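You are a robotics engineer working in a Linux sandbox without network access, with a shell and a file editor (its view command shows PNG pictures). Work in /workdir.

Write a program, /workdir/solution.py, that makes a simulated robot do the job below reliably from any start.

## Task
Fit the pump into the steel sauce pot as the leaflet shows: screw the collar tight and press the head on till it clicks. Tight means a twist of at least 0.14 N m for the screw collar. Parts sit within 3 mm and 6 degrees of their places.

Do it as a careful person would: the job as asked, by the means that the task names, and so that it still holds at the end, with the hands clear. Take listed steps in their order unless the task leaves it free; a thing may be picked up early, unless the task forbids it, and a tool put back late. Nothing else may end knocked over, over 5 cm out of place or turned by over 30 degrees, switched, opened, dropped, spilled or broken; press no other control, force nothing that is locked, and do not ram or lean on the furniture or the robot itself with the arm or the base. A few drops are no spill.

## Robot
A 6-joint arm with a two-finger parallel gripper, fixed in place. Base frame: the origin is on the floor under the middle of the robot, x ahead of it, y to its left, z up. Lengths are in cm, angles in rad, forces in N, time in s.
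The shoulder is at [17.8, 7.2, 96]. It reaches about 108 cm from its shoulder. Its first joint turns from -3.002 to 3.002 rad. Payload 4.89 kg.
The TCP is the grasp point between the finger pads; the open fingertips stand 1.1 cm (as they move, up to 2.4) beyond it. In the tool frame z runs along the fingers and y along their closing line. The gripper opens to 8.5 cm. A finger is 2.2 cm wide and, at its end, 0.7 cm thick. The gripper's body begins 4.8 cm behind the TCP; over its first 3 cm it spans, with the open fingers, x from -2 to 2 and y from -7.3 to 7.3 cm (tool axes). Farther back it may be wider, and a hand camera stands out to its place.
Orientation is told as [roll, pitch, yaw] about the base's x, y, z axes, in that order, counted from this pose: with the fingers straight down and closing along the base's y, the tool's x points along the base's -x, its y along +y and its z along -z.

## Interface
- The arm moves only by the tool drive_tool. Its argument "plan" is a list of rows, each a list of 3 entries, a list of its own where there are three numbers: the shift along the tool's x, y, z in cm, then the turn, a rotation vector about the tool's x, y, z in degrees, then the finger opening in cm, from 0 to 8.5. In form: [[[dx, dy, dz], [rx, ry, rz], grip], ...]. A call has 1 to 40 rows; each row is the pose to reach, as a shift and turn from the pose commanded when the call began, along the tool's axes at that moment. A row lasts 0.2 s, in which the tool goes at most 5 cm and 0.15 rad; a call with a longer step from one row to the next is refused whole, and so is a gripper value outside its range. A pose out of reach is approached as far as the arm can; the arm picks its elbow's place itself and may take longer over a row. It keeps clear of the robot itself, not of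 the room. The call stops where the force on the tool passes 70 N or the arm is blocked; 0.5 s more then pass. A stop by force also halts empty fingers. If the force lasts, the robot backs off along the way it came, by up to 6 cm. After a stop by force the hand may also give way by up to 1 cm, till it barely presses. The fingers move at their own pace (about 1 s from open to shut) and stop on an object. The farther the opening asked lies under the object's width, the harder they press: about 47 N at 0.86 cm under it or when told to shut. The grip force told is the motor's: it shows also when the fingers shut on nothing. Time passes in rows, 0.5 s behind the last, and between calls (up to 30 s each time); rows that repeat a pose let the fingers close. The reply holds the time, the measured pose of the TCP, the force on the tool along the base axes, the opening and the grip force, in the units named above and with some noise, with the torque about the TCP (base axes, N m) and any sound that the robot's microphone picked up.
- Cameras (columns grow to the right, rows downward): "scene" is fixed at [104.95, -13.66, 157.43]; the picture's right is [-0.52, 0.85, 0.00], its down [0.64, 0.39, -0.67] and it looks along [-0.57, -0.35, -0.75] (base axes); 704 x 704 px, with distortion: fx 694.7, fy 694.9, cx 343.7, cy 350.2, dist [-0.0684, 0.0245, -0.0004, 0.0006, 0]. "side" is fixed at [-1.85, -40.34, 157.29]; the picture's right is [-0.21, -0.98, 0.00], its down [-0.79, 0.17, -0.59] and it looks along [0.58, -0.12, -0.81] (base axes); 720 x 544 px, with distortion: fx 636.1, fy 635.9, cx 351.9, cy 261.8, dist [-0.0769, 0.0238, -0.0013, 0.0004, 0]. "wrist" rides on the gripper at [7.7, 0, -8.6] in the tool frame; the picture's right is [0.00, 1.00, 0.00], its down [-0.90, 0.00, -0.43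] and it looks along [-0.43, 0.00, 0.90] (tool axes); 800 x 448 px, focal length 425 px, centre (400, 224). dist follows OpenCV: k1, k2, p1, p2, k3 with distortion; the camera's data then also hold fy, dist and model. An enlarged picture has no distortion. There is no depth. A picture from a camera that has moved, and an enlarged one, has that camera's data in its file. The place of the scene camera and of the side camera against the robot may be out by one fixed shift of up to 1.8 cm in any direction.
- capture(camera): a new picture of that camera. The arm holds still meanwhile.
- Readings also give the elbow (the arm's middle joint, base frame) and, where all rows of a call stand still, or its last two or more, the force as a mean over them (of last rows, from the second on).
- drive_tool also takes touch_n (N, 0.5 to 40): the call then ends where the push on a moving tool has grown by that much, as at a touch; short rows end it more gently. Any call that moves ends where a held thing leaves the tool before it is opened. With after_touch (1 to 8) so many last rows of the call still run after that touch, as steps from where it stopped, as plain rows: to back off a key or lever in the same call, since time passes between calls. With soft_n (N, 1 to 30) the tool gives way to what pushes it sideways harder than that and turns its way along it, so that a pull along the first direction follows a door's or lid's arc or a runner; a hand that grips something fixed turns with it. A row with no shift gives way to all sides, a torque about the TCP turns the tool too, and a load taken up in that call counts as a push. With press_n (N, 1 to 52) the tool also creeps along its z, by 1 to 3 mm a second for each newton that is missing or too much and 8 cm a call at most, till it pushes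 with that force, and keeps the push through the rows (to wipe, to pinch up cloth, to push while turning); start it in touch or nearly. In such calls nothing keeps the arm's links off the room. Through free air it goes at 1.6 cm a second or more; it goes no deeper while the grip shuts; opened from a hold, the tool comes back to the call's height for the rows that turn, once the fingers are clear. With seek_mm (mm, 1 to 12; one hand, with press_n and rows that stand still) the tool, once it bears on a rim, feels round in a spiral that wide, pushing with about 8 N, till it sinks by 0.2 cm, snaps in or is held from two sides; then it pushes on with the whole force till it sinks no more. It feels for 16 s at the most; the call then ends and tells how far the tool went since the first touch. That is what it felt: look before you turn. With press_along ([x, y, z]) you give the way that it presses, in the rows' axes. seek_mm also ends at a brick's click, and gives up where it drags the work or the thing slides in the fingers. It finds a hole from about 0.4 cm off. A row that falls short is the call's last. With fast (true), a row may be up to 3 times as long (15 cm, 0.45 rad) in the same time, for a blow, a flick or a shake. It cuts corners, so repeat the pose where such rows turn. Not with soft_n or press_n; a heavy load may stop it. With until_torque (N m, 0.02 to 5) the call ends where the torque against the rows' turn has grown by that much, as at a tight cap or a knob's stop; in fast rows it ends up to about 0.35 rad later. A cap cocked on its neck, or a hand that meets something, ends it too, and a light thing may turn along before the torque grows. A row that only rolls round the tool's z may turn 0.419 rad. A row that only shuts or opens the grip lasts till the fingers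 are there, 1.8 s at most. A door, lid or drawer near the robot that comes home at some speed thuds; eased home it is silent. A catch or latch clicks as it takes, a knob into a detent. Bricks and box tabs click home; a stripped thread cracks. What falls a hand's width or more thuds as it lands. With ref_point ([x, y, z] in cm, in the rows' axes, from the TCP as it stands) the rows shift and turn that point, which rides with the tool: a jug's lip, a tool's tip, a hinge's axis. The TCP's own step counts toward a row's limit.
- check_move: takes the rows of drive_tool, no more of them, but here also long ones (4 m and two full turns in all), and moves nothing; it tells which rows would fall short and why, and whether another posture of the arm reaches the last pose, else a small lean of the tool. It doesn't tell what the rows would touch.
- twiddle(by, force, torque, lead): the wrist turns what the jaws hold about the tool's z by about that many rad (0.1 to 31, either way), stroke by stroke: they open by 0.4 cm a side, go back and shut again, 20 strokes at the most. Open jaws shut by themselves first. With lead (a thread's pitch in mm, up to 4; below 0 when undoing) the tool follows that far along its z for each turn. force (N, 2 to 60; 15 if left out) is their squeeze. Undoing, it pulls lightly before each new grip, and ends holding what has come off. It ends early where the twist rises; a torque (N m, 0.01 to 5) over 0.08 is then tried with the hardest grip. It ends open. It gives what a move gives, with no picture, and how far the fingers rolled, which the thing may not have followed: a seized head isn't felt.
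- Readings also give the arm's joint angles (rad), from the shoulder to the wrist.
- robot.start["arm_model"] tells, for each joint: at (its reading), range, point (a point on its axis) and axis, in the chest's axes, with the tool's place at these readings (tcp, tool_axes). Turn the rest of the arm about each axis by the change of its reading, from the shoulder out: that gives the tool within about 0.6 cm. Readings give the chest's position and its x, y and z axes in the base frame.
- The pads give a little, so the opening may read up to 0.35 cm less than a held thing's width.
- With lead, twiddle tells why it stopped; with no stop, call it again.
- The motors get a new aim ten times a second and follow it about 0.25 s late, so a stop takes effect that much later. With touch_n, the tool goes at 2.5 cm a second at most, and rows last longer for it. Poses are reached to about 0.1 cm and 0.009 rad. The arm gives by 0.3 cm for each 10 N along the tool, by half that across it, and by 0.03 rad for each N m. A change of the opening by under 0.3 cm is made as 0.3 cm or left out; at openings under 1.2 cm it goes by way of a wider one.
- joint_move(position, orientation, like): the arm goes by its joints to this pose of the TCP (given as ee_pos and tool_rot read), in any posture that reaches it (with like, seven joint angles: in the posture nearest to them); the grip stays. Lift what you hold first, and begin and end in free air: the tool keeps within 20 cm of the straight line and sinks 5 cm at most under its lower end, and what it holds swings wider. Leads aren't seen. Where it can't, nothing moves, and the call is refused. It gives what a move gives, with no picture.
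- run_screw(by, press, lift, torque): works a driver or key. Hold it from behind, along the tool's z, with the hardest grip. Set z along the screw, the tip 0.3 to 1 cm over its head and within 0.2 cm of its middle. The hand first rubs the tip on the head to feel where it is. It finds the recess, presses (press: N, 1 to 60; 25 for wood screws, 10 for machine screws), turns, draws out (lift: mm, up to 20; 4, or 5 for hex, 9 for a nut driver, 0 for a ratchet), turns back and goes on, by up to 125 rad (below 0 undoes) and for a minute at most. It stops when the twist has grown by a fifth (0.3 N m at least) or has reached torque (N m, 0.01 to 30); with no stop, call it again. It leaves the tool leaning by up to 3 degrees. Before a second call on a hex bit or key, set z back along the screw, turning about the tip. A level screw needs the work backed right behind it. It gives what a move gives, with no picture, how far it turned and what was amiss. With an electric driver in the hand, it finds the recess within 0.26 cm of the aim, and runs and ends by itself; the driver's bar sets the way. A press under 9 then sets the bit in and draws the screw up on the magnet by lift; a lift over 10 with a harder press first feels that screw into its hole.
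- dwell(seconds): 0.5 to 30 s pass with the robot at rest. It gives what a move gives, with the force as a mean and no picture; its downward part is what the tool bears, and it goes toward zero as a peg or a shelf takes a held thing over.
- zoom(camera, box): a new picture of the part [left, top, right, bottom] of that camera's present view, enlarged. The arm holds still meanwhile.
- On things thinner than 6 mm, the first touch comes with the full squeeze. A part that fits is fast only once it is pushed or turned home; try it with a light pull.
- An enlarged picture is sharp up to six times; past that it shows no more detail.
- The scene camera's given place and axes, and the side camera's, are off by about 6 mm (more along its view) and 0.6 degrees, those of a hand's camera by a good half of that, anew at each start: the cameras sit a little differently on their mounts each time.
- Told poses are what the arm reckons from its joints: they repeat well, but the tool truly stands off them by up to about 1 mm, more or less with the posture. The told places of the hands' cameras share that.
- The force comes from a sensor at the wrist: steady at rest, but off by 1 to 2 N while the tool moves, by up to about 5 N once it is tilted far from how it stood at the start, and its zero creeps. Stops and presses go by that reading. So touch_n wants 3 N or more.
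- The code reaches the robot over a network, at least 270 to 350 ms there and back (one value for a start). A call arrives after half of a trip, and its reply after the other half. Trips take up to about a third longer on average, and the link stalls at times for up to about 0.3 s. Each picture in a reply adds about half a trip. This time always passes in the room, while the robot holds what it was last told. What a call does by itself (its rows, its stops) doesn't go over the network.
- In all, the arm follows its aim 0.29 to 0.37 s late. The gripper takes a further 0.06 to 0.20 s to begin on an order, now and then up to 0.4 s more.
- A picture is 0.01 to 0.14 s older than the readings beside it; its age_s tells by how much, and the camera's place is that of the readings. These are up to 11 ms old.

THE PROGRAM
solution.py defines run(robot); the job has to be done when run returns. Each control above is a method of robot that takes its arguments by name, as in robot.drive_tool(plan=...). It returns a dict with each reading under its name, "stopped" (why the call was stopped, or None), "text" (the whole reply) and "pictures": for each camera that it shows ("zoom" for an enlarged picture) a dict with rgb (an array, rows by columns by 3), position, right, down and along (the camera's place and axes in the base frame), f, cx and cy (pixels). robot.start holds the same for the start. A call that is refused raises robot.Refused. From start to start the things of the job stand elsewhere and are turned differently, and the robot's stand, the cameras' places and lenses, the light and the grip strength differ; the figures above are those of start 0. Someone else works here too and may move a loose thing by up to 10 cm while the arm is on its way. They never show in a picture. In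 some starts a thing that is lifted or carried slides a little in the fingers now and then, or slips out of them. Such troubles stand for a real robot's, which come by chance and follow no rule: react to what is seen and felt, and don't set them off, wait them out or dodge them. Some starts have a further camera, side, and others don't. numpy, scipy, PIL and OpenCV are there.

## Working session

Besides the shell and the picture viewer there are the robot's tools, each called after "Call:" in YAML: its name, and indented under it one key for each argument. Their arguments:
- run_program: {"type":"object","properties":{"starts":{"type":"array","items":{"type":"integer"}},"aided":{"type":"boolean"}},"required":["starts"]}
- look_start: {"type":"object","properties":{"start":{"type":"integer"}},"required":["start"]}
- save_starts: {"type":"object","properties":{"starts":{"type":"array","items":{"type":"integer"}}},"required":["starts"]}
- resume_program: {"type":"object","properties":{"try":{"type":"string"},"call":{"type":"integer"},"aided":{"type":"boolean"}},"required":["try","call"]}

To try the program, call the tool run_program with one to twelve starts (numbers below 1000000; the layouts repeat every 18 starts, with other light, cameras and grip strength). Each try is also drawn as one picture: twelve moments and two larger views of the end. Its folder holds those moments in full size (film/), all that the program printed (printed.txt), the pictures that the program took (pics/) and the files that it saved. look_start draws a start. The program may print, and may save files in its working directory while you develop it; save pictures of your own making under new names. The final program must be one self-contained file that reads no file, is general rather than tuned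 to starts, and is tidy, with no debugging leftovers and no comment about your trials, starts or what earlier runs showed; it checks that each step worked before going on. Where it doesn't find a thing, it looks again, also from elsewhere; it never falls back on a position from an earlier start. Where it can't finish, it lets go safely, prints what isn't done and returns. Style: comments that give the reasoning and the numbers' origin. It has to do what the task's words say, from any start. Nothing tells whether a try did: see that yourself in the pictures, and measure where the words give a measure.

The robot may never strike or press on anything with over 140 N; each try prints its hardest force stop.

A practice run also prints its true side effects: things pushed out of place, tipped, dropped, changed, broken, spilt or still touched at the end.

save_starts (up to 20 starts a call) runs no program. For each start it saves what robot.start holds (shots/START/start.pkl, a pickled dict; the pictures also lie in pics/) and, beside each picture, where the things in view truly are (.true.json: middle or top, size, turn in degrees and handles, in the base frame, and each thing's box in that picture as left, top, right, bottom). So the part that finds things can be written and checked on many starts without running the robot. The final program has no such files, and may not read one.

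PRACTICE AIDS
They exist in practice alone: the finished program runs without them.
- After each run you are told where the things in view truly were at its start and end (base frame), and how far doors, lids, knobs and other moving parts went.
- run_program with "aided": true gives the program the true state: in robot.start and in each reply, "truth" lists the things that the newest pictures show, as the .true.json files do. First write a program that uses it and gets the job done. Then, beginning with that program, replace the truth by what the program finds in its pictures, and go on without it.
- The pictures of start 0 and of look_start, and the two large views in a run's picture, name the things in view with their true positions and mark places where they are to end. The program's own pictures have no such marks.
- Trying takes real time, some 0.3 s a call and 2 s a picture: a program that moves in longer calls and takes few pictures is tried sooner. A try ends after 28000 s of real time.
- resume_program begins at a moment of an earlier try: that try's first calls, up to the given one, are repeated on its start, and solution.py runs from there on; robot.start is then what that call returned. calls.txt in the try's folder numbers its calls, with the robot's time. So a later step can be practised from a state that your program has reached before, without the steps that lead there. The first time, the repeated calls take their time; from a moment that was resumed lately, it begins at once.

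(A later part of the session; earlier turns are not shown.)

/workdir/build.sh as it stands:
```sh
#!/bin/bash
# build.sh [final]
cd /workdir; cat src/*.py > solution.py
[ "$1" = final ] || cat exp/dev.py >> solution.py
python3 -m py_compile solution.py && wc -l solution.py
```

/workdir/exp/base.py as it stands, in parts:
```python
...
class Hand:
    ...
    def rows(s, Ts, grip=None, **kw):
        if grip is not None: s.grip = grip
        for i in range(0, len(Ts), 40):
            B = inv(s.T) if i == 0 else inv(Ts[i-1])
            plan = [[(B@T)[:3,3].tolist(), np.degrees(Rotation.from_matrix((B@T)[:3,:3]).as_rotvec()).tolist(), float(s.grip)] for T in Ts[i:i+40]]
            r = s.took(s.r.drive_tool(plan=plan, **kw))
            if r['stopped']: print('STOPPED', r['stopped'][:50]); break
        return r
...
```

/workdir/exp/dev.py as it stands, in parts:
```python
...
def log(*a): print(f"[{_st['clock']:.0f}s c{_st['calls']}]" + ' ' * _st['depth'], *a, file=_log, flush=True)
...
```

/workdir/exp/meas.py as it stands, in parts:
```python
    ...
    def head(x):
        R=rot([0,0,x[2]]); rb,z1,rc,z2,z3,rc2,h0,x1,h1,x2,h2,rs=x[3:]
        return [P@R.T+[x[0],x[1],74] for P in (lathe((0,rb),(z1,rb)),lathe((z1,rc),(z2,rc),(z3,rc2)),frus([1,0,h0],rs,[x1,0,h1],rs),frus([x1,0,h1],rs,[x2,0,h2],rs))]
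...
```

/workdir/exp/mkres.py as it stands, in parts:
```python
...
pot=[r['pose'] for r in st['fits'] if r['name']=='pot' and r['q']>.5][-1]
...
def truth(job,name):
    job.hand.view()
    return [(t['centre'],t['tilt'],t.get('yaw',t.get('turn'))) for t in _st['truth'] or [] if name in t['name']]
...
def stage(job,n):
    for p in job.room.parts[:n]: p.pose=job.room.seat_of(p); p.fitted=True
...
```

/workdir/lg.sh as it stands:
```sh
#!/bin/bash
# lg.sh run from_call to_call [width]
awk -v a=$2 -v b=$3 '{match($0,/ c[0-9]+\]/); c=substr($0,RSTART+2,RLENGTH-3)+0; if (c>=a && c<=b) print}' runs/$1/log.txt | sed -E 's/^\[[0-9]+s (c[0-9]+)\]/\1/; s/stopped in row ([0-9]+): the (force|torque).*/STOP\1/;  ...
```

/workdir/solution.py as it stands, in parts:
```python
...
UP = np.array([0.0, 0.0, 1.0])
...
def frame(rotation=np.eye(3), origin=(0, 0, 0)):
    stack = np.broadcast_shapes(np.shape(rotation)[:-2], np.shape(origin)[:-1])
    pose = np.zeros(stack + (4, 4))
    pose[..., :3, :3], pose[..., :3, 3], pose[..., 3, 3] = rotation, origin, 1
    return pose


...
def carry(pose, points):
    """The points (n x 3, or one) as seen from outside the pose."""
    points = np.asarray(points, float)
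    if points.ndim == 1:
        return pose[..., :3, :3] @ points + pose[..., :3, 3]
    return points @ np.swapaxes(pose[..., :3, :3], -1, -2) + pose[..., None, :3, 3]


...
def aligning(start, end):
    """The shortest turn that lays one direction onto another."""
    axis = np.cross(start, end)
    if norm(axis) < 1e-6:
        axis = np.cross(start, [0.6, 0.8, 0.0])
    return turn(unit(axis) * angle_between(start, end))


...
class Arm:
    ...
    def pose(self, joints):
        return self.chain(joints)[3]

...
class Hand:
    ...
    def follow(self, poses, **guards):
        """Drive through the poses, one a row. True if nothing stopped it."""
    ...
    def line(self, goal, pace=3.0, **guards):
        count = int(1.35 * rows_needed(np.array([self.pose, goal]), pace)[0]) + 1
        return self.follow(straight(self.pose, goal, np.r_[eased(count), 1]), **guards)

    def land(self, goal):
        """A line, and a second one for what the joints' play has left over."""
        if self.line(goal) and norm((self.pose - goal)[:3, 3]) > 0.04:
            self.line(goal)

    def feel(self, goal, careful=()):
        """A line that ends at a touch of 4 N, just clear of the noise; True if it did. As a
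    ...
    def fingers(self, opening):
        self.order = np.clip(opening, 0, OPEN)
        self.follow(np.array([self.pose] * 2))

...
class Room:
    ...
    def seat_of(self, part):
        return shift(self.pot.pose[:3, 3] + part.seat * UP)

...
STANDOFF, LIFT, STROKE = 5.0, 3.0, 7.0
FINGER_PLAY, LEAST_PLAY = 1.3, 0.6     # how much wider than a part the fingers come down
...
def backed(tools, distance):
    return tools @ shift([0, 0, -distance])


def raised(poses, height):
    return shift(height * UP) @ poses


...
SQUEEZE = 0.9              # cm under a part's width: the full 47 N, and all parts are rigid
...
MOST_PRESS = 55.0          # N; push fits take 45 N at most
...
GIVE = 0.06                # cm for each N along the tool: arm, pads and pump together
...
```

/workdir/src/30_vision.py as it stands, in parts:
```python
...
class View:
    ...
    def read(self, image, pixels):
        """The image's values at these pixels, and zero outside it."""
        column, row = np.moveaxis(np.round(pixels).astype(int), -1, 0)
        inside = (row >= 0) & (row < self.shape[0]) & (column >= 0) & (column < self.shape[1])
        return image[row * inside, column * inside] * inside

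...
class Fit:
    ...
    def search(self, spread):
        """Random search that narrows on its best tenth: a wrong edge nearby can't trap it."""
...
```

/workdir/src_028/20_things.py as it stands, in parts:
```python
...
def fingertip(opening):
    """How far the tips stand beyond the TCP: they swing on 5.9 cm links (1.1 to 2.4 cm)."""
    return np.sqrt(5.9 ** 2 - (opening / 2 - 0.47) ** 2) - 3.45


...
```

Call:
resume_program:
  try: "029_start3602"
  call: 308
  aided: true

```text
start 3602: the program ran to its end; ended at 858 s after 55 calls; force stops 0; side effects: none; picture: runs/033_start3602/film.png
truly, at the start (base frame, cm): steel sauce pot middle [47.6, -43.7, 80.3], turned -177.0 degrees; pump barrel middle [76.3, -49.6, 75.3], turned 26.0 degrees; pump spring middle [51.7, -53.3, 75.8], turned -164.0 degrees; pump plunger middle [88.2, -45.1, 77.3], turned -153.0 degrees; screw collar middle [59.6, -58.6, 75.7], turned 163.0 degrees; pump head middle [50.0, -63.1, 75.5], turned 103.0 degrees
truly, at the end (base frame, cm): steel sauce pot middle [47.6, -43.7, 80.3], turned -178.0 degrees; pump barrel middle [47.6, -43.6, 82.6], turned -6.0 degrees; pump spring middle [47.6, -43.8, 84.0], turned -173.0 degrees; pump plunger middle [47.6, -43.7, 89.1], turned 125.0 degrees; screw collar middle [47.6, -43.7, 87.0], turned 135.0 degrees; pump head middle [47.8, -41.4, 92.9], turned 175.0 degrees
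start [([47.8, -41.4, 93.1], 4, 175.0)]
lean 3.1 [ 0.   -0.05  1.  ] [([47.8, -41.4, 93.1], 4, 175.0)]
lean 2.7 [ 0.02 -0.04  1.  ] [([47.8, -41.4, 93.1], 4, 175.0)]
lean 2.7 [ 0.03 -0.04  1.  ] [([47.8, -41.4, 93.1], 4, 175.0)]
lean 1.5 [0.01 0.03 1.  ] [([47.8, -41.4, 92.9], 0, 175.0)]
lean 1.6 [0.01 0.03 1.  ] [([47.8, -41.4, 92.9], 0, 175.0)]
```

```bash
cd /workdir && cat > exp/b1.py <<'E'
def go(job):
    stage(job,4); h=job.hand
    print('start',truth(job,'head'),h.opening)
    h.order=job.head.grips[0][0]*2-SQUEEZE
    rest=h.force[2]
    for i in range(20):
        h.follow(np.array([raised(h.pose, -3 * GIVE)] * 3)); f=h.force.copy()
        print(i,h.pose[2,3].round(2),f,h.clicked,truth(job,'head') if i%3==0 or h.clicked else '')
        if h.clicked or f[2]-rest>MOST_PRESS: break
E
python3 exp/mkres.py 031_start3602 exp/b1.py && python3 -m py_compile solution.py; ./lg.sh 031_start3602 220 250 | grep -v -E "fit |find" | cut -c1-150
```

```text
2466 solution.py
c222 drive 11 {'touch_n': 4.0} [47.5, -43.76, 95.75] F [-0.6, 1.1, 1.0] Mz 0.02 w 3.75 q7 0.497 STOP7
c222 > press
c223 drive 3 {} [47.51, -43.77, 95.74] F [-0.68, 1.2, 3.8] Mz 0.02 w 3.75 q7 0.497 
c224 drive 3 {} [47.45, -43.75, 95.69] F [-0.68, 0.8, 5.28] Mz 0.02 w 3.75 q7 0.497 
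c225 drive 3 {} [47.49, -43.79, 95.61] F [-1.14, 0.23, 6.87] Mz 0.02 w 3.75 q7 0.499 
c226 drive 3 {} [47.52, -43.81, 95.48] F [-0.4, 0.45, 7.52] Mz 0.02 w 3.75 q7 0.499 
c227 drive 3 {} [47.47, -43.82, 95.43] F [-0.16, 0.54, 10.55] Mz 0.02 w 3.75 q7 0.497 
c228 drive 3 {} [47.51, -43.77, 95.38] F [-0.07, 0.13, 13.16] Mz 0.02 w 3.75 q7 0.499 
c229 drive 3 {} [47.5, -43.83, 95.32] F [-0.29, 0.92, 16.7] Mz 0.02 w 3.75 q7 0.497 
c230 drive 3 {} [47.53, -43.83, 95.28] F [-0.48, 0.96, 19.21] Mz 0.02 w 3.75 q7 0.497 
c231 drive 3 {} [47.54, -43.81, 94.91] F [-0.96, 1.01, 14.55] Mz 0.02 w 3.75 q7 0.497 snap 
c234 > press_flat
c239 drive 13 {'touch_n': 4.0} [47.46, -43.78, 96.84] F [0.3, 0.5, 1.7] Mz 0.02 w 0.0 q7 0.503 STOP12
c239 > press
c240 drive 3 {} [47.47, -43.8, 96.83] F [0.16, 0.77, 4.95] Mz 0.01 w 0.0 q7 0.503 
c241 drive 3 {} [47.47, -43.81, 96.83] F [0.09, 1.01, 7.45] Mz 0.02 w 0.0 q7 0.503 
c242 drive 3 {} [47.49, -43.83, 96.82] F [0.05, 1.46, 11.69] Mz 0.02 w 0.0 q7 0.503 
c243 drive 3 {} [47.43, -43.83, 96.81] F [-0.31, 1.51, 15.52] Mz 0.02 w 0.0 q7 0.501 
c244 drive 3 {} [47.51, -43.81, 96.8] F [-1.42, 1.38, 19.11] Mz 0.01 w 0.0 q7 0.503 
c245 drive 3 {} [47.47, -43.83, 96.8] F [-1.3, 1.85, 21.72] Mz 0.02 w 0.0 q7 0.501 
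c246 drive 3 {} [47.48, -43.88, 96.82] F [-1.3, 2.43, 25.85] Mz 0.02 w 0.0 q7 0.499 
c247 drive 3 {} [47.57, -43.89, 96.75] F [-1.94, 1.8, 28.52] Mz 0.03 w 0.0 q7 0.503 
c249 > confirm head
c249 > inspect head (0,1.50,3)
```

Call:
resume_program:
  try: "029_start3602"
  call: 261
  aided: true

```text
start 3602: the program ran to its end; ended at 713 s after 30 calls; force stops 0; side effects: sp head is still touched; picture: runs/034_start3602/film.png
truly, at the start (base frame, cm): steel sauce pot middle [47.6, -43.7, 80.3], turned -177.0 degrees; pump barrel middle [76.3, -49.6, 75.3], turned 26.0 degrees; pump spring middle [51.7, -53.3, 75.8], turned -164.0 degrees; pump plunger middle [88.2, -45.1, 77.3], turned -153.0 degrees; screw collar middle [59.6, -58.6, 75.7], turned 163.0 degrees; pump head middle [50.0, -63.1, 75.5], turned 103.0 degrees
truly, at the end (base frame, cm): steel sauce pot middle [47.6, -43.7, 80.3], turned -178.0 degrees; pump barrel middle [47.6, -43.8, 82.6], turned -6.0 degrees; pump spring middle [47.6, -43.9, 84.0], turned -173.0 degrees; pump plunger middle [47.5, -43.6, 89.1], turned 128.0 degrees; screw collar middle [47.6, -43.7, 87.0], turned 135.0 degrees; pump head middle [47.8, -41.9, 94.2], turned -178.0 degrees; pump parts stand middle [74.7, -59.8, 76.2], turned 166.0 degrees; leaflet middle [47.9, -85.0, 87.3], turned -179.0 degrees
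start [([47.4, -41.7, 93.9], 6, -178.0)] 3.67
0 95.95 [-0.91  0.64  6.2 ] False [([47.4, -41.7, 93.9], 6, -178.0)]
1 95.93 [-0.74  1.38 10.07] False 
2 95.92 [-0.32  1.65 14.46] False 
3 95.91 [-0.26  1.35 18.24] False [([47.5, -41.7, 93.9], 5, -178.0)]
4 95.89 [ 0.31  1.28 20.66] False 
5 95.86 [ 0.51  0.77 24.53] False 
6 95.85 [ 0.65  0.73 27.59] False [([47.5, -41.7, 93.9], 4, -178.0)]
7 95.66 [ 0.79 -2.07 28.4 ] False 
8 95.15 [ 1.45 -4.59 20.63] False 
9 95.13 [ 0.91 -3.86 23.15] False [([47.6, -41.6, 94.2], 19, -178.0)]
10 95.11 [ 0.39 -3.72 27.07] False 
11 95.1 [ 1.72 -4.3  30.77] False 
12 95.07 [ 2.24 -4.5  32.64] False [([47.6, -41.7, 94.2], 20, -178.0)]
13 94.75 [ 5.13 -3.83 32.1 ] False 
14 94.72 [ 7.11 -4.52 31.68] False 
15 94.64 [ 6.36 -4.15 34.65] False [([47.7, -41.8, 94.2], 24, -176.0)]
16 94.45 [ 5.64 -3.43 35.46] False 
17 94.11 [ 4.37 -3.07 32.46] False 
18 93.97 [ 4.68 -3.33 30.92] False [([47.7, -41.8, 94.2], 24, -177.0)]
19 93.75 [ 4.81 -3.69 31.49] False
```

```bash
cd /workdir && grep -n -B2 -A16 'Part("head"\|"head",' src/20_things.py | head -50; cat > exp/b1.py <<'E'
def go(job):
    stage(job,5); h=job.hand
    print('start',truth(job,'head'),h.opening)
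    h.fingers(h.opening+FINGER_PLAY); h.line(backed(h.pose,STANDOFF))
    print('free',truth(job,'head'))
    head=job.head
    cap = carry(job.room.seat_of(head), head.corners[:, 2].max() * UP)
    tool = frame((aligning(h.pose[:3, 2], -UP) @ h.pose)[:3, :3], cap + fingertip(0) * UP)
    h.line(raised(tool,2.5)); h.fingers(0); h.land(raised(tool,1.6)); print(h.feel(raised(tool, -0.5), careful=[0.5, 1.3]), (h.pose-tool)[2,3])
    for k in range(2):
        rest=h.force[2]; c=h.clicked
        for i in range(22):
            h.follow(np.array([raised(h.pose, -3 * GIVE)] * 3)); f=h.force.copy()
            print(f'{h.pose[2,3]:.2f}/{f[2]:.0f}',end=' ')
            if h.clicked>c or f[2]-rest>(25 if c else MOST_PRESS): break
        print(h.clicked,truth(job,'head'))
        h.follow(np.array([raised(h.pose, GIVE * max(h.force[2] - rest, 0))] * 2)); print('eased',h.force,truth(job,'head'))
    h.line(raised(tool,LIFT)); print(truth(job,'head'))
E
python3 exp/mkres.py 031_start3602 exp/b1.py && python3 -m py_compile solution.py
```

```text
129-    # of the spout, are for standing it up again when it lies on its side or on its cap.
130-    head = Part(
131:        "head",
132-        lathe("brown", (0, 1.24), (2.4, 1.24), (2.4, 1.88), (2.9, 1.88), (3.1, 1.67)) + spout,
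133-        (0.7, 0, 1.9), [-UP, lying(75, 81), lying(75, -81), UP],
134-        [(1.88, 2.35, 2.95, 1.35), (1.88, 2.35, 2.95, 1.75), (1.24, 0, 1.5, 0.1)],
135-        entry=STEM_TOP, narrows=[], landing=STEM_TOP - 0.13, seat=STEM_TOP - 0.93,
136-        most_lean=13, perches=[lying(90, 90), lying(90, -90)], lathed=False)
137-    return barrel, spring, plunger, collar, head
138-
139-
140-# --------------------------------------------------------------------------------------
141-# The hand's shape, in the tool frame: the data sheet's figures, completed from pictures.
142-# --------------------------------------------------------------------------------------
143-
144-OPEN = 8.5
145-PAD_HALF_WIDTH, PAD_LENGTH, PAD_THICKNESS = 1.1, 3.75, 0.7
146-
147-
2466 solution.py
```

Call:
resume_program:
  try: "029_start3602"
  call: 261
  aided: true

```text
start 3602: the program ran to its end; ended at 764 s after 59 calls; force stops 0; side effects: sp head on the floor; picture: runs/035_start3602/film.png
truly, at the start (base frame, cm): steel sauce pot middle [47.6, -43.7, 80.3], turned -177.0 degrees; pump barrel middle [76.3, -49.6, 75.3], turned 26.0 degrees; pump spring middle [51.7, -53.3, 75.8], turned -164.0 degrees; pump plunger middle [88.2, -45.1, 77.3], turned -153.0 degrees; screw collar middle [59.6, -58.6, 75.7], turned 163.0 degrees; pump head middle [50.0, -63.1, 75.5], turned 103.0 degrees
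truly, at the end (base frame, cm): steel sauce pot middle [47.6, -43.7, 80.3], turned -178.0 degrees; pump plunger middle [47.6, -43.7, 89.1], turned 130.0 degrees; screw collar middle [47.6, -43.7, 87.0], turned 135.0 degrees; pump head middle [81.4, 43.7, 1.3], turned 23.0 degrees; pump parts stand middle [74.7, -59.8, 76.2], turned 166.0 degrees; leaflet middle [47.9, -85.0, 87.3], turned -179.0 degrees
start [([47.4, -41.7, 93.9], 6, -178.0)] 3.67
free [([81.4, 43.7, 1.3], 77, 23.0)]
False -0.5041568909062732
96.28/-0 96.13/0 95.92/0 95.77/0 95.57/0 95.36/0 95.27/1 95.05/0 94.87/-0 94.77/2 94.77/6 94.76/9 94.76/13 94.75/17 94.75/20 94.75/24 94.74/28 94.75/33 94.74/37 94.74/39 94.73/43 94.73/48 False [([81.4, 43.7, 1.3], 77, 23.0)]
eased [-1.1  0.8 -0.4] [([81.4, 43.7, 1.3], 77, 23.0)]
95.23/-1 95.04/-0 94.87/-0 94.77/2 94.77/5 94.76/9 94.76/13 94.75/17 94.75/20 94.75/24 94.74/29 94.74/33 94.73/35 94.73/39 94.72/43 94.72/48 94.72/50 94.71/54 94.71/59 False [([81.4, 43.7, 1.3], 77, 23.0)]
eased [-0.8  1.  -0.5] [([81.4, 43.7, 1.3], 77, 23.0)]
[([81.4, 43.7, 1.3], 77, 23.0)]
```

```bash
cd /workdir && cat > exp/b1.py <<'E'
def go(job):
    stage(job,4); h=job.hand
    print('start',truth(job,'head'),truth(job,'plunger'),h.opening,h.pose,job.room.pot.pose[:3,3])
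E
python3 exp/mkres.py 031_start3602 exp/b1.py && python3 -m py_compile solution.py; ls runs/029_start3602/pics | tail -30 | tr '\n' ' '
```

```text
2466 solution.py
267_wrist.json 267_wrist.png 269_wrist.json 269_wrist.png 272_wrist.json 272_wrist.png 281_wrist.json 281_wrist.png 283_wrist.json 283_wrist.png 285_wrist.json 285_wrist.png 288_wrist.json 288_wrist.png 295_wrist.json 295_wrist.png 296_zoom.json 296_zoom.png 352_wrist.json 352_wrist.png 355_wrist.json 355_wrist.png 357_wrist.json 357_wrist.png 365_wrist.json 365_wrist.png 367_wrist.json 367_wrist.png 369_wrist.json 369_wrist.png 
```

Call:
resume_program:
  try: "029_start3602"
  call: 259
  aided: true

```text
start 3602: the program ran to its end; ended at 673 s after 4 calls; force stops 0; side effects: sp head is still touched; picture: runs/036_start3602/film.png
truly, at the start (base frame, cm): steel sauce pot middle [47.6, -43.7, 80.3], turned -177.0 degrees; pump barrel middle [76.3, -49.6, 75.3], turned 26.0 degrees; pump spring middle [51.7, -53.3, 75.8], turned -164.0 degrees; pump plunger middle [88.2, -45.1, 77.3], turned -153.0 degrees; screw collar middle [59.6, -58.6, 75.7], turned 163.0 degrees; pump head middle [50.0, -63.1, 75.5], turned 103.0 degrees
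truly, at the end (base frame, cm): steel sauce pot middle [47.6, -43.7, 80.3], turned -178.0 degrees; pump barrel middle [47.6, -43.8, 82.6], turned -6.0 degrees; pump spring middle [47.6, -43.8, 84.0], turned -172.0 degrees; pump plunger middle [47.6, -43.8, 89.1], turned 129.0 degrees; screw collar middle [47.6, -43.7, 87.0], turned 135.0 degrees; pump head middle [47.4, -41.6, 94.6], turned -178.0 degrees; pump parts stand middle [74.7, -59.8, 76.2], turned 166.0 degrees; leaflet middle [47.9, -85.0, 87.3], turned -179.0 degrees
start [([47.4, -41.6, 94.6], 6, -178.0)] [([47.6, -43.8, 89.1], 0, 129.0)] 3.67 [[ -0.02   1.     0.    47.55]
 [  1.     0.02  -0.05 -43.9 ]
 [ -0.05  -0.    -1.    96.69]
 [  0.     0.     0.     1.  ]] [ 47.54 -43.85  74.  ]
```

Call:
resume_program:
  try: "029_start3602"
  call: 260
  aided: true

```text
start 3602: the program ran to its end; ended at 674 s after 4 calls; force stops 0; side effects: sp head is still touched; picture: runs/037_start3602/film.png
truly, at the start (base frame, cm): steel sauce pot middle [47.6, -43.7, 80.3], turned -177.0 degrees; pump barrel middle [76.3, -49.6, 75.3], turned 26.0 degrees; pump spring middle [51.7, -53.3, 75.8], turned -164.0 degrees; pump plunger middle [88.2, -45.1, 77.3], turned -153.0 degrees; screw collar middle [59.6, -58.6, 75.7], turned 163.0 degrees; pump head middle [50.0, -63.1, 75.5], turned 103.0 degrees
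truly, at the end (base frame, cm): steel sauce pot middle [47.6, -43.7, 80.3], turned -178.0 degrees; pump plunger middle [47.6, -43.8, 89.1], turned 129.0 degrees; screw collar middle [47.6, -43.7, 87.0], turned 135.0 degrees; pump head middle [47.4, -41.7, 93.9], turned -178.0 degrees; pump parts stand middle [74.7, -59.8, 76.2], turned 166.0 degrees; leaflet middle [47.9, -85.0, 87.3], turned -179.0 degrees
start [([47.4, -41.7, 93.9], 6, -178.0)] [([47.6, -43.8, 89.1], 0, 129.0)] 3.67 [[ -0.02   1.     0.    47.52]
 [  1.     0.02  -0.05 -43.97]
 [ -0.05  -0.    -1.    95.97]
 [  0.     0.     0.     1.  ]] [ 47.54 -43.85  74.  ]
```

```bash
cd /workdir && cat runs/029_start3602/pics/296_zoom.json; echo; cat runs/029_start3602/pics/295_wrist.json; echo; python3 - <<'E'
from PIL import Image
d='/workdir/runs/029_start3602/pics/'
ims=[Image.open(d+n).convert('RGB') for n in ('288_wrist.png','295_wrist.png','296_zoom.png','272_wrist.png')]
print([i.size for i in ims])
W=Image.new('RGB',(1600,896))
for k,i in enumerate(ims): W.paste(i.resize((800,448)),(k%2*800,k//2*448))
W.save('/workdir/view/a.png')
E
grep -n "class Fit" -A135 src/30_vision.py
```

```text
{"position": [39.53, -39.05, 105.53], "right": [0.9994, 0.0338, -0.004], "down": [0.0322, -0.9019, 0.4306], "along": [0.011, -0.4305, -0.9026], "f": 425.3, "cx": 400.0, "cy": 224.0, "age_s": 0.05}
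{"position": [39.52, -39.05, 105.53], "right": [0.9994, 0.0339, -0.004], "down": [0.0323, -0.9019, 0.4307], "along": [0.011, -0.4306, -0.9025], "f": 425.3, "cx": 400.0, "cy": 224.0, "age_s": 0.033}
[(800, 448), (800, 448), (800, 448), (800, 448)]
333:class Fit:
334-    """The pose, near a guess, in which a thing's edges meet most edges in the views.
335-    quality: the share of its edges that do; weight: their number less those that don't.
336-    With `lens` (a freedom, too) the error of the camera's mount is fitted along."""
337-
338-    def __init__(self, thing, guess, views, free, others=(), reach=0.9, pivot=None,
339-                 lens=np.zeros((6, 0)), held=False):
340-        self.thing, self.guess, self.views, self.others = thing, guess, views, others
341-        self.free, self.lens, self.held = free, lens, held
342-        self.pivot = carry(guess, thing.middle) if pivot is None else pivot
343-        self.images = [view.edge_image(thing, self.pivot) for view in views]
344-        self.state = np.zeros(free.shape[1] + lens.shape[1])
345-        self.random = np.random.default_rng(0)
346-        self.quality, self.count = 0.0, 0
347-        # From coarse to fine: how far edges are sought (cm), and how near they count as met.
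348-        stages = [(reach, 0.15), (reach / 2, 0.09), (0.25, 0.05), (0.15, 0), (0.15, 0)]
349-        for stage, (span, tolerance) in enumerate(stages):
350-            if not self.observe(span, max(tolerance, thing.fuzz)):
351-                break
352-            step = self.polish(self.search(0.5 ** stage) if stage < 2 else 0 * self.state)
353-            self.state += step
354-            support = self.support(step, 1.4).max(-1)
355-            self.quality, self.count = support.mean(), len(support)
356-        self.pose, self.error = self.poses(self.state)
357-
358-    @property
359-    def weight(self):
360-        return self.count * (2 * self.quality - 1)
361-
362-    def poses(self, state):
363-        count = self.free.shape[1]
364-        return (nudge(self.free @ state[:count], self.pivot) @ self.guess,
365-                nudge(self.lens @ state[count:], np.zeros(3)))
366-
367-    def observe(self, span, tolerance):
368-        """Collect the steps near each edge point, and how the state moves the point."""
369-        pose, error = self.poses(self.state)
370-        varied = [self.poses(self.state + 0.01 * axis) for axis in np.eye(len(self.state))]
371-        rows = []
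372-        for view, image in zip(self.views, self.images):
373-            usable = view.past_fingers if self.held else view.free
374-            points, normals = edges_of(view, self.thing, pose, self.others, usable)
375-            if len(points):
376-                scale, pixels = view.scale(self.pivot), view.pixels(points, error)
377-                local = carry(invert(pose), points)
378-                moves = [((view.pixels(carry(moved, local), lens) - pixels) * normals).sum(1)
379-                         for moved, lens in varied]
380-                rows.append((np.stack(moves, 1) / (0.01 * scale),
381-                             *steps_across(image, pixels, normals, span, scale),
382-                             np.full((len(points), 1), max(tolerance, 0.7 / scale))))
383-        if sum(len(row[0]) for row in rows) < 15:
384-            self.quality, self.count = 0.0, 0
385-            return False
386-        self.slopes, self.offsets, self.strengths, self.tolerance = map(np.concatenate, zip(*rows))
387-        return True
388-
389-    def support(self, steps, slack=1.0):
390-        misses = self.offsets - (steps @ self.slopes.T)[..., None]
391-        return self.strengths * np.exp(-0.5 * (misses / (slack * self.tolerance)) ** 2)
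392-
393-    def search(self, spread):
394-        """Random search that narrows on its best tenth: a wrong edge nearby can't trap it."""
395-        steps = self.random.normal(0, spread, (400, len(self.state)))
396-        steps[0] = 0
397-        for _ in range(6):
398-            gains = 0.3 * self.support(steps).max(-1).sum(-1) - 0.5 * norm(self.state + steps) ** 2
399-            best = steps[np.argsort(-gains)[:40]]
400-            mixes = self.random.normal(0, 1.1 / np.sqrt(40), (200, 40))
401-            steps = np.r_[best, best[:10].mean(0) + mixes @ (best - best.mean(0))]
402-        return best[0]
403-
404-    def polish(self, step):
405-        """Least squares on each point's best step; neighbours err alike, by about 0.5 mm."""
406-        every = np.arange(len(self.slopes))
407-        for _ in range(6):
408-            support = self.support(step, 1.3)
409-            chosen = support.argmax(1)
410-            weighted = self.slopes.T * support[every, chosen] / 0.05 ** 2
411-            step = np.linalg.solve(weighted @ self.slopes + np.eye(len(step)),
412-                                   weighted @ self.offsets[every, chosen] - self.state)
413-        return step
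414-
415-
416-def weightiest(fits):
417-    return max(fits, key=lambda fit: fit.weight)
418-
419-
420-def label_profiles(sightings):
421-    """Round the pot's wall, degree by degree: its brownness, the step in its tones, and how
422-    squarely it was seen. A sighting is a view and where the pot's foot stood in it."""
423-    outward = heading(np.radians(np.arange(360)))
424-    brown, step, weight = np.zeros((3, 360))
425-    for view, foot in sightings:
426-        wall = foot + POT_RADIUS * outward + LABEL_HEIGHTS[:, None, None] * UP
427-        pixels = view.pixels(wall)
428-        facing = (unit(view.camera[:3, 3] - wall) * outward).sum(-1)
429-        sight = (ramp(facing, 0.1, 0.5) * view.read(view.free, pixels)).mean(0)
430-        tones = sample(view.tones, pixels).mean(0)
431-        brown += sight * sample(view.paint["brown"], pixels).mean(0)
432-        step += sight * norm(np.roll(tones, 1, 0) - np.roll(tones, -1, 0))
433-        weight += sight
434-    return brown / (weight + 0.05), step / (weight + 0.05), weight
435-
436-
437-def find_label(sightings):
438-    """(azimuth, sure): the middle of the brown label. Its width is known, so one end that
439-    was well seen makes it sure. Where it wasn't seen at all, this gives the least seen side."""
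440-    brown, step, weight = label_profiles(sightings)
441-    votes = np.minimum(weight, 1) * (np.minimum(brown, 0.6) - 0.3)
442-    scores = ndimage.uniform_filter1d(votes, 2 * LABEL_HALF_ANGLE + 1, mode="wrap")
443-    middles, trusts = [], []
444-    for side in (-1, 1):
445-        near = scores.argmax() + side * LABEL_HALF_ANGLE + np.arange(-5, 6)
446-        end = near[step[near % 360].argmax()]
447-        peak, beside = end + np.arange(-1, 2), side * np.arange(3, 10)
448-        middles.append(np.average(peak, weights=step[peak % 360] + 1e-6) - side * LABEL_HALF_ANGLE)
449-        contrast = (brown[(end - beside) % 360] - brown[(end + beside) % 360]).mean()
450-        trusts.append(max(contrast, 1e-3) * np.clip(weight[end % 360], 1e-3, 1))
451-    middle = np.radians(np.average(middles, weights=np.square(trusts)))
452-    return middle, scores.max() > 0.06 and max(trusts) > 0.25
```

View /workdir/view/a.png

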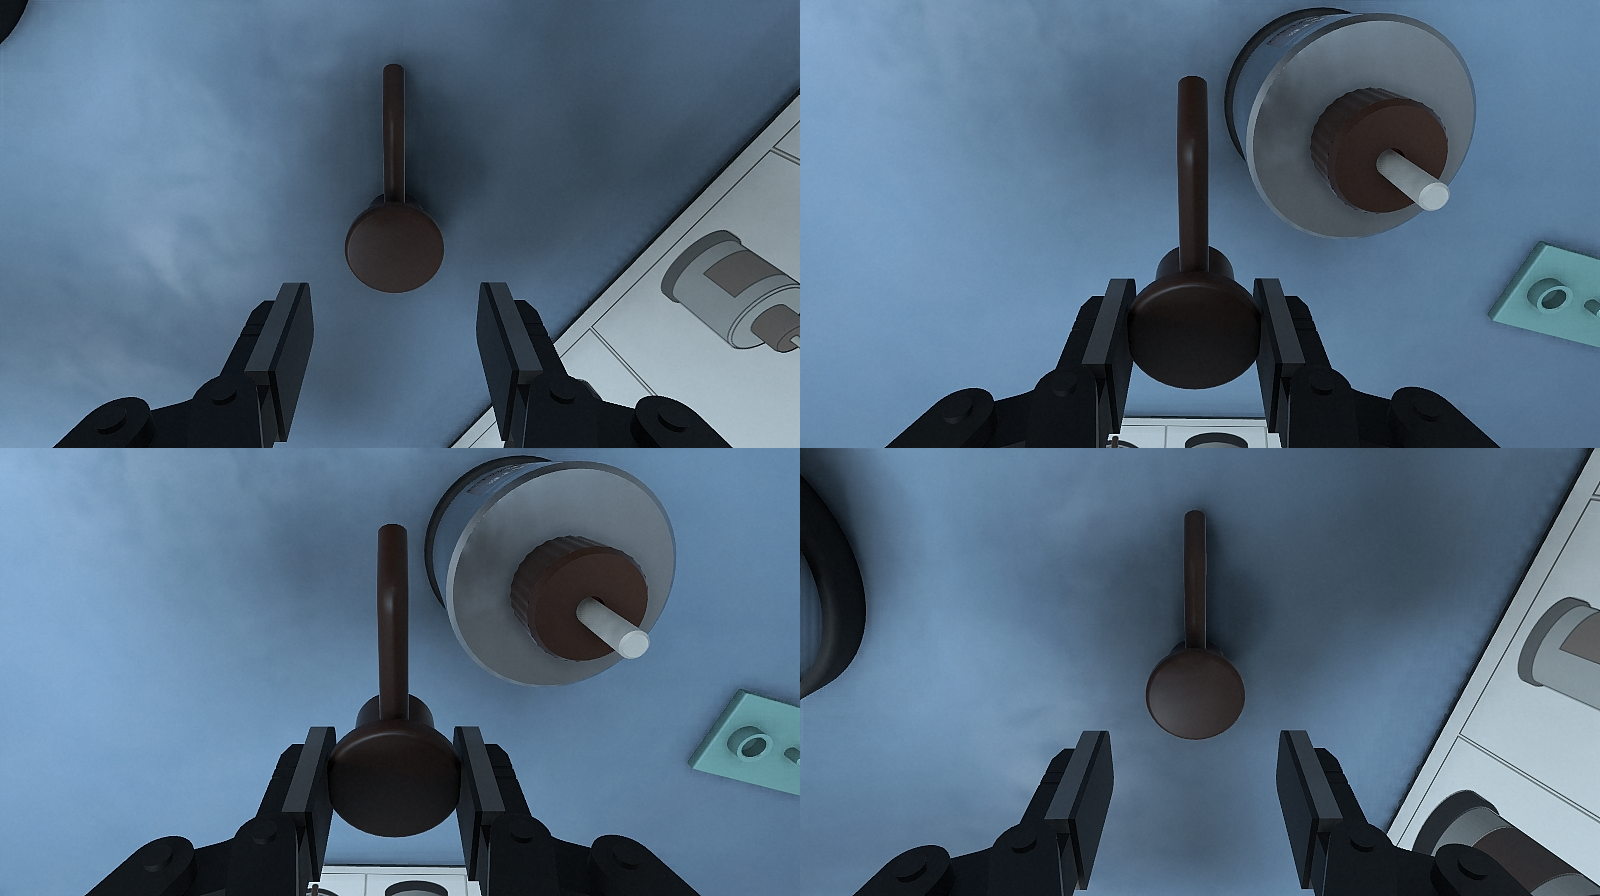

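```bash
cd /workdir && cat exp/slips.py | head -30; grep -n "class Eye" -A48 src/30_vision.py | head -75; cat runs/029_start3602/pics/288_wrist.json; grep -h -A3 "> measure_hold" runs/02[3568]*/log.txt | grep "fit head" | sed -E 's/.*(q[0-9.]+).*(tilt[0-9.]+) yaw.*moved (.*) TRUE err(.*)/\1 \2 \3 \4/' | paste - - | cut -c1-170 | head -70
```

```text
import glob,re,sys,collections
tot=collections.Counter(); bad=collections.defaultdict(list)
for f in sorted(sum([glob.glob(f'/workdir/runs/{p}*/log.txt') for p in sys.argv[1:]],[])):
    key=None; prev=''
    for l in open(f):
        m=re.search(r'c(\d+)\] *> take (\w+) <.*?tilt([\d.]+).*?> <\[(.*?)\] tilt([\d.]+).*?> ([\d.]+)',l)
        if m: key=(m[2],'lie' if float(m[3])>30 else 'up',180-round(float(m[5])),m[6]); tot[key]+=1; c0=int(m[1])
        if '!!' in l and 'slipped' in l:
            if 'INJ' in prev: tot[key]-=1
            else:
                r=re.search(r'c(\d+)\] *drive (\d+).*row (\d+)',prev); bad[key].append(f.split('/')[3][1:].replace('_start',':')+(f'({r[3]}/{r[2]})' if r else '(?)'))
        prev=l
for k in sorted(tot):
    if bad[k] or tot[k]>5: print(k,len(bad[k]),'/',tot[k],*bad[k])
38:class Eye:
39-    """What is known of the wrist camera: its mount, the mount's error, the table's tone."""
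40-
41-    def __init__(self, picture, tool):
42-        self.told_mount = invert(tool) @ camera_pose(picture)
43-        self.error = np.eye(4)
44-        self.f, self.shape = picture["f"], picture["rgb"].shape[:2]
45-        self.table_tone = np.zeros(3, np.float32)
46-
47-    @property
48-    def mount(self):
49-        return self.told_mount @ self.error
50-
51-    def learn_table(self, views):
52-        """The table is the bluest large surface; colours are judged against it, which
53-        takes out the light's and the camera's cast."""
54-        tones = np.concatenate([view.tones[::4, ::4][view.free[::4, ::4]] for view in views])
55-        warmth = tones[:, 0]
56-        bluest = np.median(warmth[warmth < np.percentile(warmth, 25)])
57-        self.table_tone = np.median(tones[abs(warmth - bluest) < 0.08], 0)
58-
59-
60-class View:
61-    """One wrist picture. `hidden` are hulls that ride with the hand in front of the scene."""
62-
63-    def __init__(self, eye, picture, tool, opening, hidden=()):
64-        self.eye, self.tool, self.rgb = eye, tool, picture["rgb"]
65-        self.told, self.f, self.shape = camera_pose(picture), picture["f"], self.rgb.shape[:2]
66-        self.centre = np.array([picture["cx"], picture["cy"]]) - 0.5
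67-        fingers = self.mask([carry(tool, box.corners) for box in finger_boxes(opening)])
68-        self.past_fingers = cv2.dilate(fingers, disc(self.f / 50)) == 0
69-        self.free = self.past_fingers & (cv2.dilate(self.mask(hidden), disc(self.f / 30)) == 0)
70-
71-    @property
72-    def camera(self):
73-        return self.told @ self.eye.error
74-
75-    def pixels(self, points, error=np.eye(4)):
76-        local = carry(invert(self.camera @ error), points)
77-        return self.f * local[..., :2] / np.maximum(local[..., 2:], 0.5) + self.centre
78-
79-    def scale(self, point):
80-        """Pixels for each cm at that point."""
81-        return self.f / max(carry(invert(self.camera), point)[2], 0.5)
82-
83-    def mask(self, hulls):
84-        ahead = [hull[carry(invert(self.camera), hull)[:, 2] > 0.5] for hull in hulls]
85-        return fill(self.shape, [self.pixels(hull) for hull in ahead if len(hull)])
86-
{"position": [53.47, -61.21, 91.25], "right": [0.5407, -0.8412, -0.0023], "down": [-0.7589, -0.4889, 0.4302], "along": [-0.363, -0.2309, -0.9028], "f": 425.3, "cx": 400.0, "cy": 224.0, "age_s": 0.035}q0.81 tilt27.2 [ 0.04 -0.01  0.05]  [ 0.07 -0.03 -0.01] tilt 27 	q0.91 tilt26.0 [ 0.1  -0.08  0.13]  [ 0.08 -0.09  0.02] tilt 27 
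q0.89 tilt0.1 [-0.01 -0.05  0.03]  [ 0.03 -0.07 -0.02] tilt 1 	q0.90 tilt0.6 [-0.04 -0.05  0.07]  [ 0.   -0.08  0.03] tilt 1 
q0.88 tilt0.3 [-0.01 -0.01  0.02]  [-0.01  0.08  0.04] tilt 0 	q0.96 tilt3.0 [ 0.05 -0.06  0.15]  [0.05 0.02 0.24] tilt 0 
q0.92 tilt0.3 [-0.01 -0.    0.05]  [ 0.04  0.   -0.01] tilt 0 	q0.96 tilt2.2 [-0.    0.    0.12]  [0.06 0.02 0.13] tilt 0 
q0.89 tilt0.1 [ 0.02 -0.02  0.03]  [-0.05 -0.06  0.11] tilt 0 	q0.92 tilt3.0 [0.08 0.05 0.07]  [-0.03  0.    0.07] tilt 0 
q0.75 tilt0.5 [-0.08 -0.04  0.07]  [-0.12 -0.   -0.01] tilt 5 	q0.93 tilt6.2 [ 0.1  -0.2   0.26]  [ 0.02 -0.08  0.03] tilt 5 
q0.86 tilt11.7 [ 0.04 -0.    0.04]  [-0.07  0.   -0.04] tilt 12 	q0.93 tilt14.2 [0.11 0.   0.19]  [-0.    0.02  0.19] tilt 12 
q0.91 tilt0.1 [ 0.02 -0.02  0.07]  [ 0.03 -0.02  0.13] tilt 0 	q0.96 tilt2.2 [0.02 0.01 0.16]  [0.04 0.02 0.29] tilt 0 
q0.88 tilt0.2 [-0.02  0.02  0.  ]  [-0.01  0.02  0.03] tilt 1 	q0.91 tilt2.7 [0.   0.   0.04]  [-0.01  0.01  0.13] tilt 1 
q0.86 tilt0.4 [ 0.02 -0.06  0.09]  [ 0.01 -0.12  0.04] tilt 2 	q0.93 tilt2.5 [-0.1   0.08  0.32]  [-0.12  0.02  0.33] tilt 2 
q0.91 tilt0.2 [-0.   -0.01  0.02]  [ 0.04 -0.07 -0.01] tilt 1 	q0.93 tilt2.1 [ 0.   -0.04  0.05]  [ 0.04 -0.08  0.08] tilt 1 
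q0.90 tilt0.2 [-0.01 -0.02  0.04]  [ 0.08 -0.02  0.09] tilt 1 	q0.93 tilt2.2 [-0.02 -0.01  0.11]  [ 0.05 -0.01  0.22] tilt 1 
q0.91 tilt0.4 [ 0.   -0.01  0.02]  [-0.04 -0.04  0.01] tilt 1 	q0.96 tilt2.7 [ 0.03 -0.04  0.12]  [-0.   -0.08  0.19] tilt 1 
q0.91 tilt0.2 [-0.01 -0.01  0.05]  [-0.09  0.03  0.05] tilt 0 	q0.96 tilt2.5 [ 0.   -0.    0.13]  [-0.07  0.03  0.2 ] tilt 0 
q0.87 tilt0.2 [0.03 0.01 0.03]  [0.04 0.03 0.12] tilt 0 	q0.91 tilt2.5 [0.11 0.09 0.08]  [0.07 0.1  0.11] tilt 0 
q0.44 tilt0.2 [-0.06 -0.07  0.03]  [ 0.13 -0.12 -0.1 ] tilt 11 	q0.86 tilt11.1 [-0.15 -0.08  0.29]  [ 0.01 -0.15  0.15] tilt 11 
q0.90 tilt0.3 [0.05 0.02 0.01]  [-0.03  0.07 -0.04] tilt 1 	q0.94 tilt2.3 [0.07 0.01 0.09]  [0.01 0.07 0.1 ] tilt 1 
q0.84 tilt0.3 [-0.   -0.01  0.01]  [-0.05 -0.07 -0.15] tilt 2 	q0.94 tilt4.0 [0.06 0.16 0.27]  [0.03 0.11 0.21] tilt 2 
q0.87 tilt0.4 [-0.02 -0.01  0.03]  [ 0.04 -0.03 -0.05] tilt 1 	q0.92 tilt2.7 [-0.03 -0.01  0.1 ]  [ 0.01 -0.02  0.09] tilt 1 
q0.90 tilt0.1 [-0.03 -0.01  0.03]  [-0.04 -0.05  0.07] tilt 0 	q0.94 tilt2.6 [-0.03 -0.02  0.09]  [-0.06 -0.06  0.2 ] tilt 0 
q0.77 tilt0.3 [-0.06 -0.1   0.09]  [ 0.03 -0.07  0.02] tilt 5 	q0.93 tilt5.0 [-0.07 -0.04  0.21]  [0.   0.01 0.19] tilt 5 
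q0.81 tilt0.3 [ 0.08 -0.01  0.08]  [-0.02 -0.16 -0.07] tilt 4 	q0.94 tilt4.3 [0.   0.03 0.22]  [-0.1  -0.11  0.11] tilt 4 
q0.75 tilt0.3 [ 0.05 -0.09  0.07]  [ 0.17  0.   -0.04] tilt 5 	q0.93 tilt5.2 [-0.02 -0.08  0.18]  [0.09 0.   0.08] tilt 5 
q0.91 tilt0.3 [-0.05  0.03  0.08]  [ 0.11 -0.    0.13] tilt 0 	q0.94 tilt2.5 [-0.06  0.04  0.13]  [0.11 0.01 0.24] tilt 0 
q0.87 tilt0.3 [-0.04 -0.01  0.01]  [-0.02  0.04 -0.04] tilt 2 	q0.91 tilt2.9 [-0.04  0.01  0.05]  [-0.04  0.05  0.07] tilt 2 
q0.81 tilt0.4 [-0.02 -0.05  0.03]  [0.06 0.02 0.  ] tilt 4 	q0.91 tilt4.9 [-0.23 -0.03  0.22]  [-0.08  0.06  0.08] tilt 4 
q0.76 tilt12.2 [ 0.04 -0.04  0.07]  [-0.02  0.07  0.15] tilt 12 	q0.88 tilt9.3 [ 0.08 -0.13  0.14]  [-0.02 -0.01  0.16] tilt 12 
q0.81 tilt0.1 [0.03 0.02 0.06]  [-0.05 -0.02  0.11] tilt 0 	q0.91 tilt3.7 [0.23 0.06 0.2 ]  [ 0.08 -0.03  0.18] tilt 0 
q0.91 tilt0.3 [-0.02 -0.02  0.08]  [-0.1  -0.08  0.08] tilt 0 	q0.97 tilt2.6 [ 0.01 -0.01  0.18]  [-0.05 -0.07  0.24] tilt 0 
q0.86 tilt0.2 [-0.02 -0.07  0.04]  [-0.08  0.01  0.08] tilt 0 	q0.89 tilt0.4 [ 0.02 -0.12  0.11]  [-0.04 -0.04  0.16] tilt 0 
q0.92 tilt0.2 [ 0.02 -0.01  0.01]  [ 0.04 -0.03  0.04] tilt 0 	q0.96 tilt2.5 [ 0.02 -0.01  0.06]  [ 0.05 -0.02  0.16] tilt 0 
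q0.90 tilt0.5 [ 0.05 -0.    0.01]  [ 0.02 -0.01  0.03] tilt 1 	q0.95 tilt3.2 [0.07 0.   0.1 ]  [0.06 0.01 0.2 ] tilt 1 
q0.91 tilt0.2 [-0.01  0.03  0.02]  [-0.05 -0.06  0.05] tilt 0 	q0.95 tilt2.5 [-0.    0.03  0.08]  [-0.03 -0.05  0.18] tilt 0 
q0.83 tilt0.2 [-0.06 -0.07  0.07]  [ 0.08 -0.07 -0.01] tilt 4 	q0.94 tilt4.4 [-0.07 -0.05  0.15]  [ 0.05 -0.04  0.14] tilt 4 
q0.88 tilt0.2 [-0.    0.02  0.03]  [ 0.09 -0.04  0.05] tilt 0 	q0.91 tilt1.9 [-0.01  0.01  0.08]  [ 0.07 -0.04  0.14] tilt 0 
q0.89 tilt0.2 [0.   0.01 0.03]  [ 0.03 -0.07  0.03] tilt 0 	q0.93 tilt2.7 [0.01 0.02 0.1 ]  [ 0.03 -0.05  0.17] tilt 0 
q0.89 tilt0.3 [ 0.   -0.01  0.03]  [-0.05 -0.08  0.08] tilt 0 	q0.91 tilt2.0 [ 0.02 -0.01  0.06]  [-0.05 -0.07  0.17] tilt 0 
q0.89 tilt0.3 [-0.01 -0.01  0.03]  [ 0.05 -0.03  0.05] tilt 1 	q0.93 tilt2.5 [-0.01 -0.01  0.09]  [ 0.03 -0.03  0.18] tilt 1 
```

```bash
cd /workdir && cat > exp/presses.py <<'E'
import glob,re,sys
import numpy as np
for f in sorted(sum([glob.glob(f'/workdir/runs/{p}*/log.txt') for p in sys.argv[1:]],[])):
    L=open(f).read().split('\n')
    for i,l in enumerate(L):
        if l.endswith('> press'):
            m=re.search(r'\[([-\d.]+), ([-\d.]+), ([-\d.]+)\] F \[.*?, .*?, (.*?)\].* w ([\d.]+)',L[i-1])
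            if not m or float(m[5])<1: continue
            z0=float(m[3]); rows=[]; snap=False
            for k in L[i+1:]:
                if '>' in k and 'drive' not in k: break
                n=re.search(r'drive 3 {} \[([-\d.]+), ([-\d.]+), ([-\d.]+)\] F \[.*?, .*?, (.*?)\]',k)
                if n: rows.append((z0-float(n[3]),float(n[4]))); snap|='snap' in k
            print(f.split('/')[3][1:].replace('_start',':'),z0,' '.join(f'{F:.0f}:{100*d:.0f}' for d,F in (rows[1:-2:2]+rows[-2:])),'' if snap else 'NOSNAP')
E
python3 exp/presses.py 023 025 026 028 | cut -c1-120
```

```text
23:100 96.05 6:5 11:16 15:34 21:41 26:50 21:87 
23:101 95.91 7:5 12:21 15:38 21:42 27:50 33:59 27:105 
23:102 95.94 6:10 10:30 15:39 22:50 21:89 
23:103 95.86 6:7 11:17 14:39 20:43 25:48 30:52 33:56 31:100 
23:104 95.98 5:12 9:34 13:39 19:47 25:56 21:92 
23:105 95.71 6:8 11:19 16:35 21:49 23:72 30:78 33:105 28:146 
23:106 96.02 6:11 10:30 15:40 19:48 14:87 
23:107 95.92 6:6 8:28 14:38 19:46 16:87 
23:108 95.87 6:25 10:32 15:45 12:83 
23:109 95.8 7:5 13:20 15:34 21:39 27:47 33:53 33:97 
23:110 95.93 6:9 10:31 16:38 21:47 24:52 19:91 
23:111 95.87 6:5 9:27 14:34 19:42 22:47 17:89 
25:120 95.93 7:10 12:31 17:36 24:45 30:53 23:94 
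25:121 95.88 7:11 10:28 15:35 19:45 22:48 18:87 
25:122 95.99 6:8 9:29 14:34 17:39 13:83 
25:123 95.59 6:10 11:29 17:40 20:48 16:85 
25:124 95.99 7:7 12:21 16:39 22:44 28:50 34:58 31:100 
25:125 95.85 6:12 8:30 14:41 16:44 13:86 
25:126 96.0 6:13 11:25 15:42 20:48 26:55 23:99 
25:127 95.86 6:8 8:30 15:40 20:50 15:85 
25:128 95.82 6:4 12:18 15:38 22:41 28:49 33:55 30:103 
25:129 95.77 6:8 10:18 14:36 19:44 23:50 26:54 23:94 
25:130 95.81 5:11 9:36 14:41 20:53 15:88 
25:131 95.97 6:11 12:25 15:40 21:44 27:52 33:60 29:106 
26:132 95.8 8:21 11:35 16:43 22:49 26:58 23:90 
26:133 95.8 7:10 11:29 16:40 18:46 14:83 
26:134 96.14 5:9 9:33 15:39 20:43 26:54 22:92 
26:135 95.97 6:7 12:23 15:38 22:45 28:54 25:98 
26:138 95.92 5:9 9:31 15:40 22:49 24:53 21:90 
26:139 95.88 7:14 10:31 15:37 19:48 16:86 
28:140 95.96 7:6 12:22 15:34 21:45 27:54 30:58 25:94 
28:141 95.84 5:12 7:33 13:45 20:56 15:90 
28:144 95.92 5:10 9:30 15:38 19:47 25:56 20:96 
28:145 95.89 6:11 10:32 14:41 16:44 14:87 
28:147 95.95 7:7 11:17 15:34 21:44 25:50 28:54 27:91 
```

Call:
resume_program:
  try: "029_start3602"
  call: 256
  aided: true

```text
start 3602: the program ran to its end; ended at 666 s after 4 calls; force stops 0; side effects: sp head is still touched; picture: runs/038_start3602/film.png
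truly, at the start (base frame, cm): steel sauce pot middle [47.6, -43.7, 80.3], turned -177.0 degrees; pump barrel middle [76.3, -49.6, 75.3], turned 26.0 degrees; pump spring middle [51.7, -53.3, 75.8], turned -164.0 degrees; pump plunger middle [88.2, -45.1, 77.3], turned -153.0 degrees; screw collar middle [59.6, -58.6, 75.7], turned 163.0 degrees; pump head middle [50.0, -63.1, 75.5], turned 103.0 degrees
truly, at the end (base frame, cm): steel sauce pot middle [47.6, -43.7, 80.3], turned -178.0 degrees; pump barrel middle [47.6, -43.8, 82.6], turned -6.0 degrees; pump spring middle [47.6, -43.8, 84.0], turned -172.0 degrees; pump plunger middle [47.6, -43.8, 89.1], turned 129.0 degrees; screw collar middle [47.6, -43.7, 87.0], turned 135.0 degrees; pump head middle [39.7, -44.3, 94.8], turned -178.0 degrees; leaflet middle [47.9, -85.0, 87.3], turned -179.0 degrees; pump parts stand middle [74.7, -59.8, 76.2], turned 166.0 degrees
start [([39.7, -44.3, 94.8], 0, -178.0)] [([47.6, -43.8, 89.1], 0, 129.0)] 3.75 [[ -0.03   1.    -0.    39.74]
 [  1.     0.03  -0.   -46.71]
 [ -0.    -0.    -1.    96.9 ]
 [  0.     0.     0.     1.  ]] [ 47.54 -43.85  74.  ]
```

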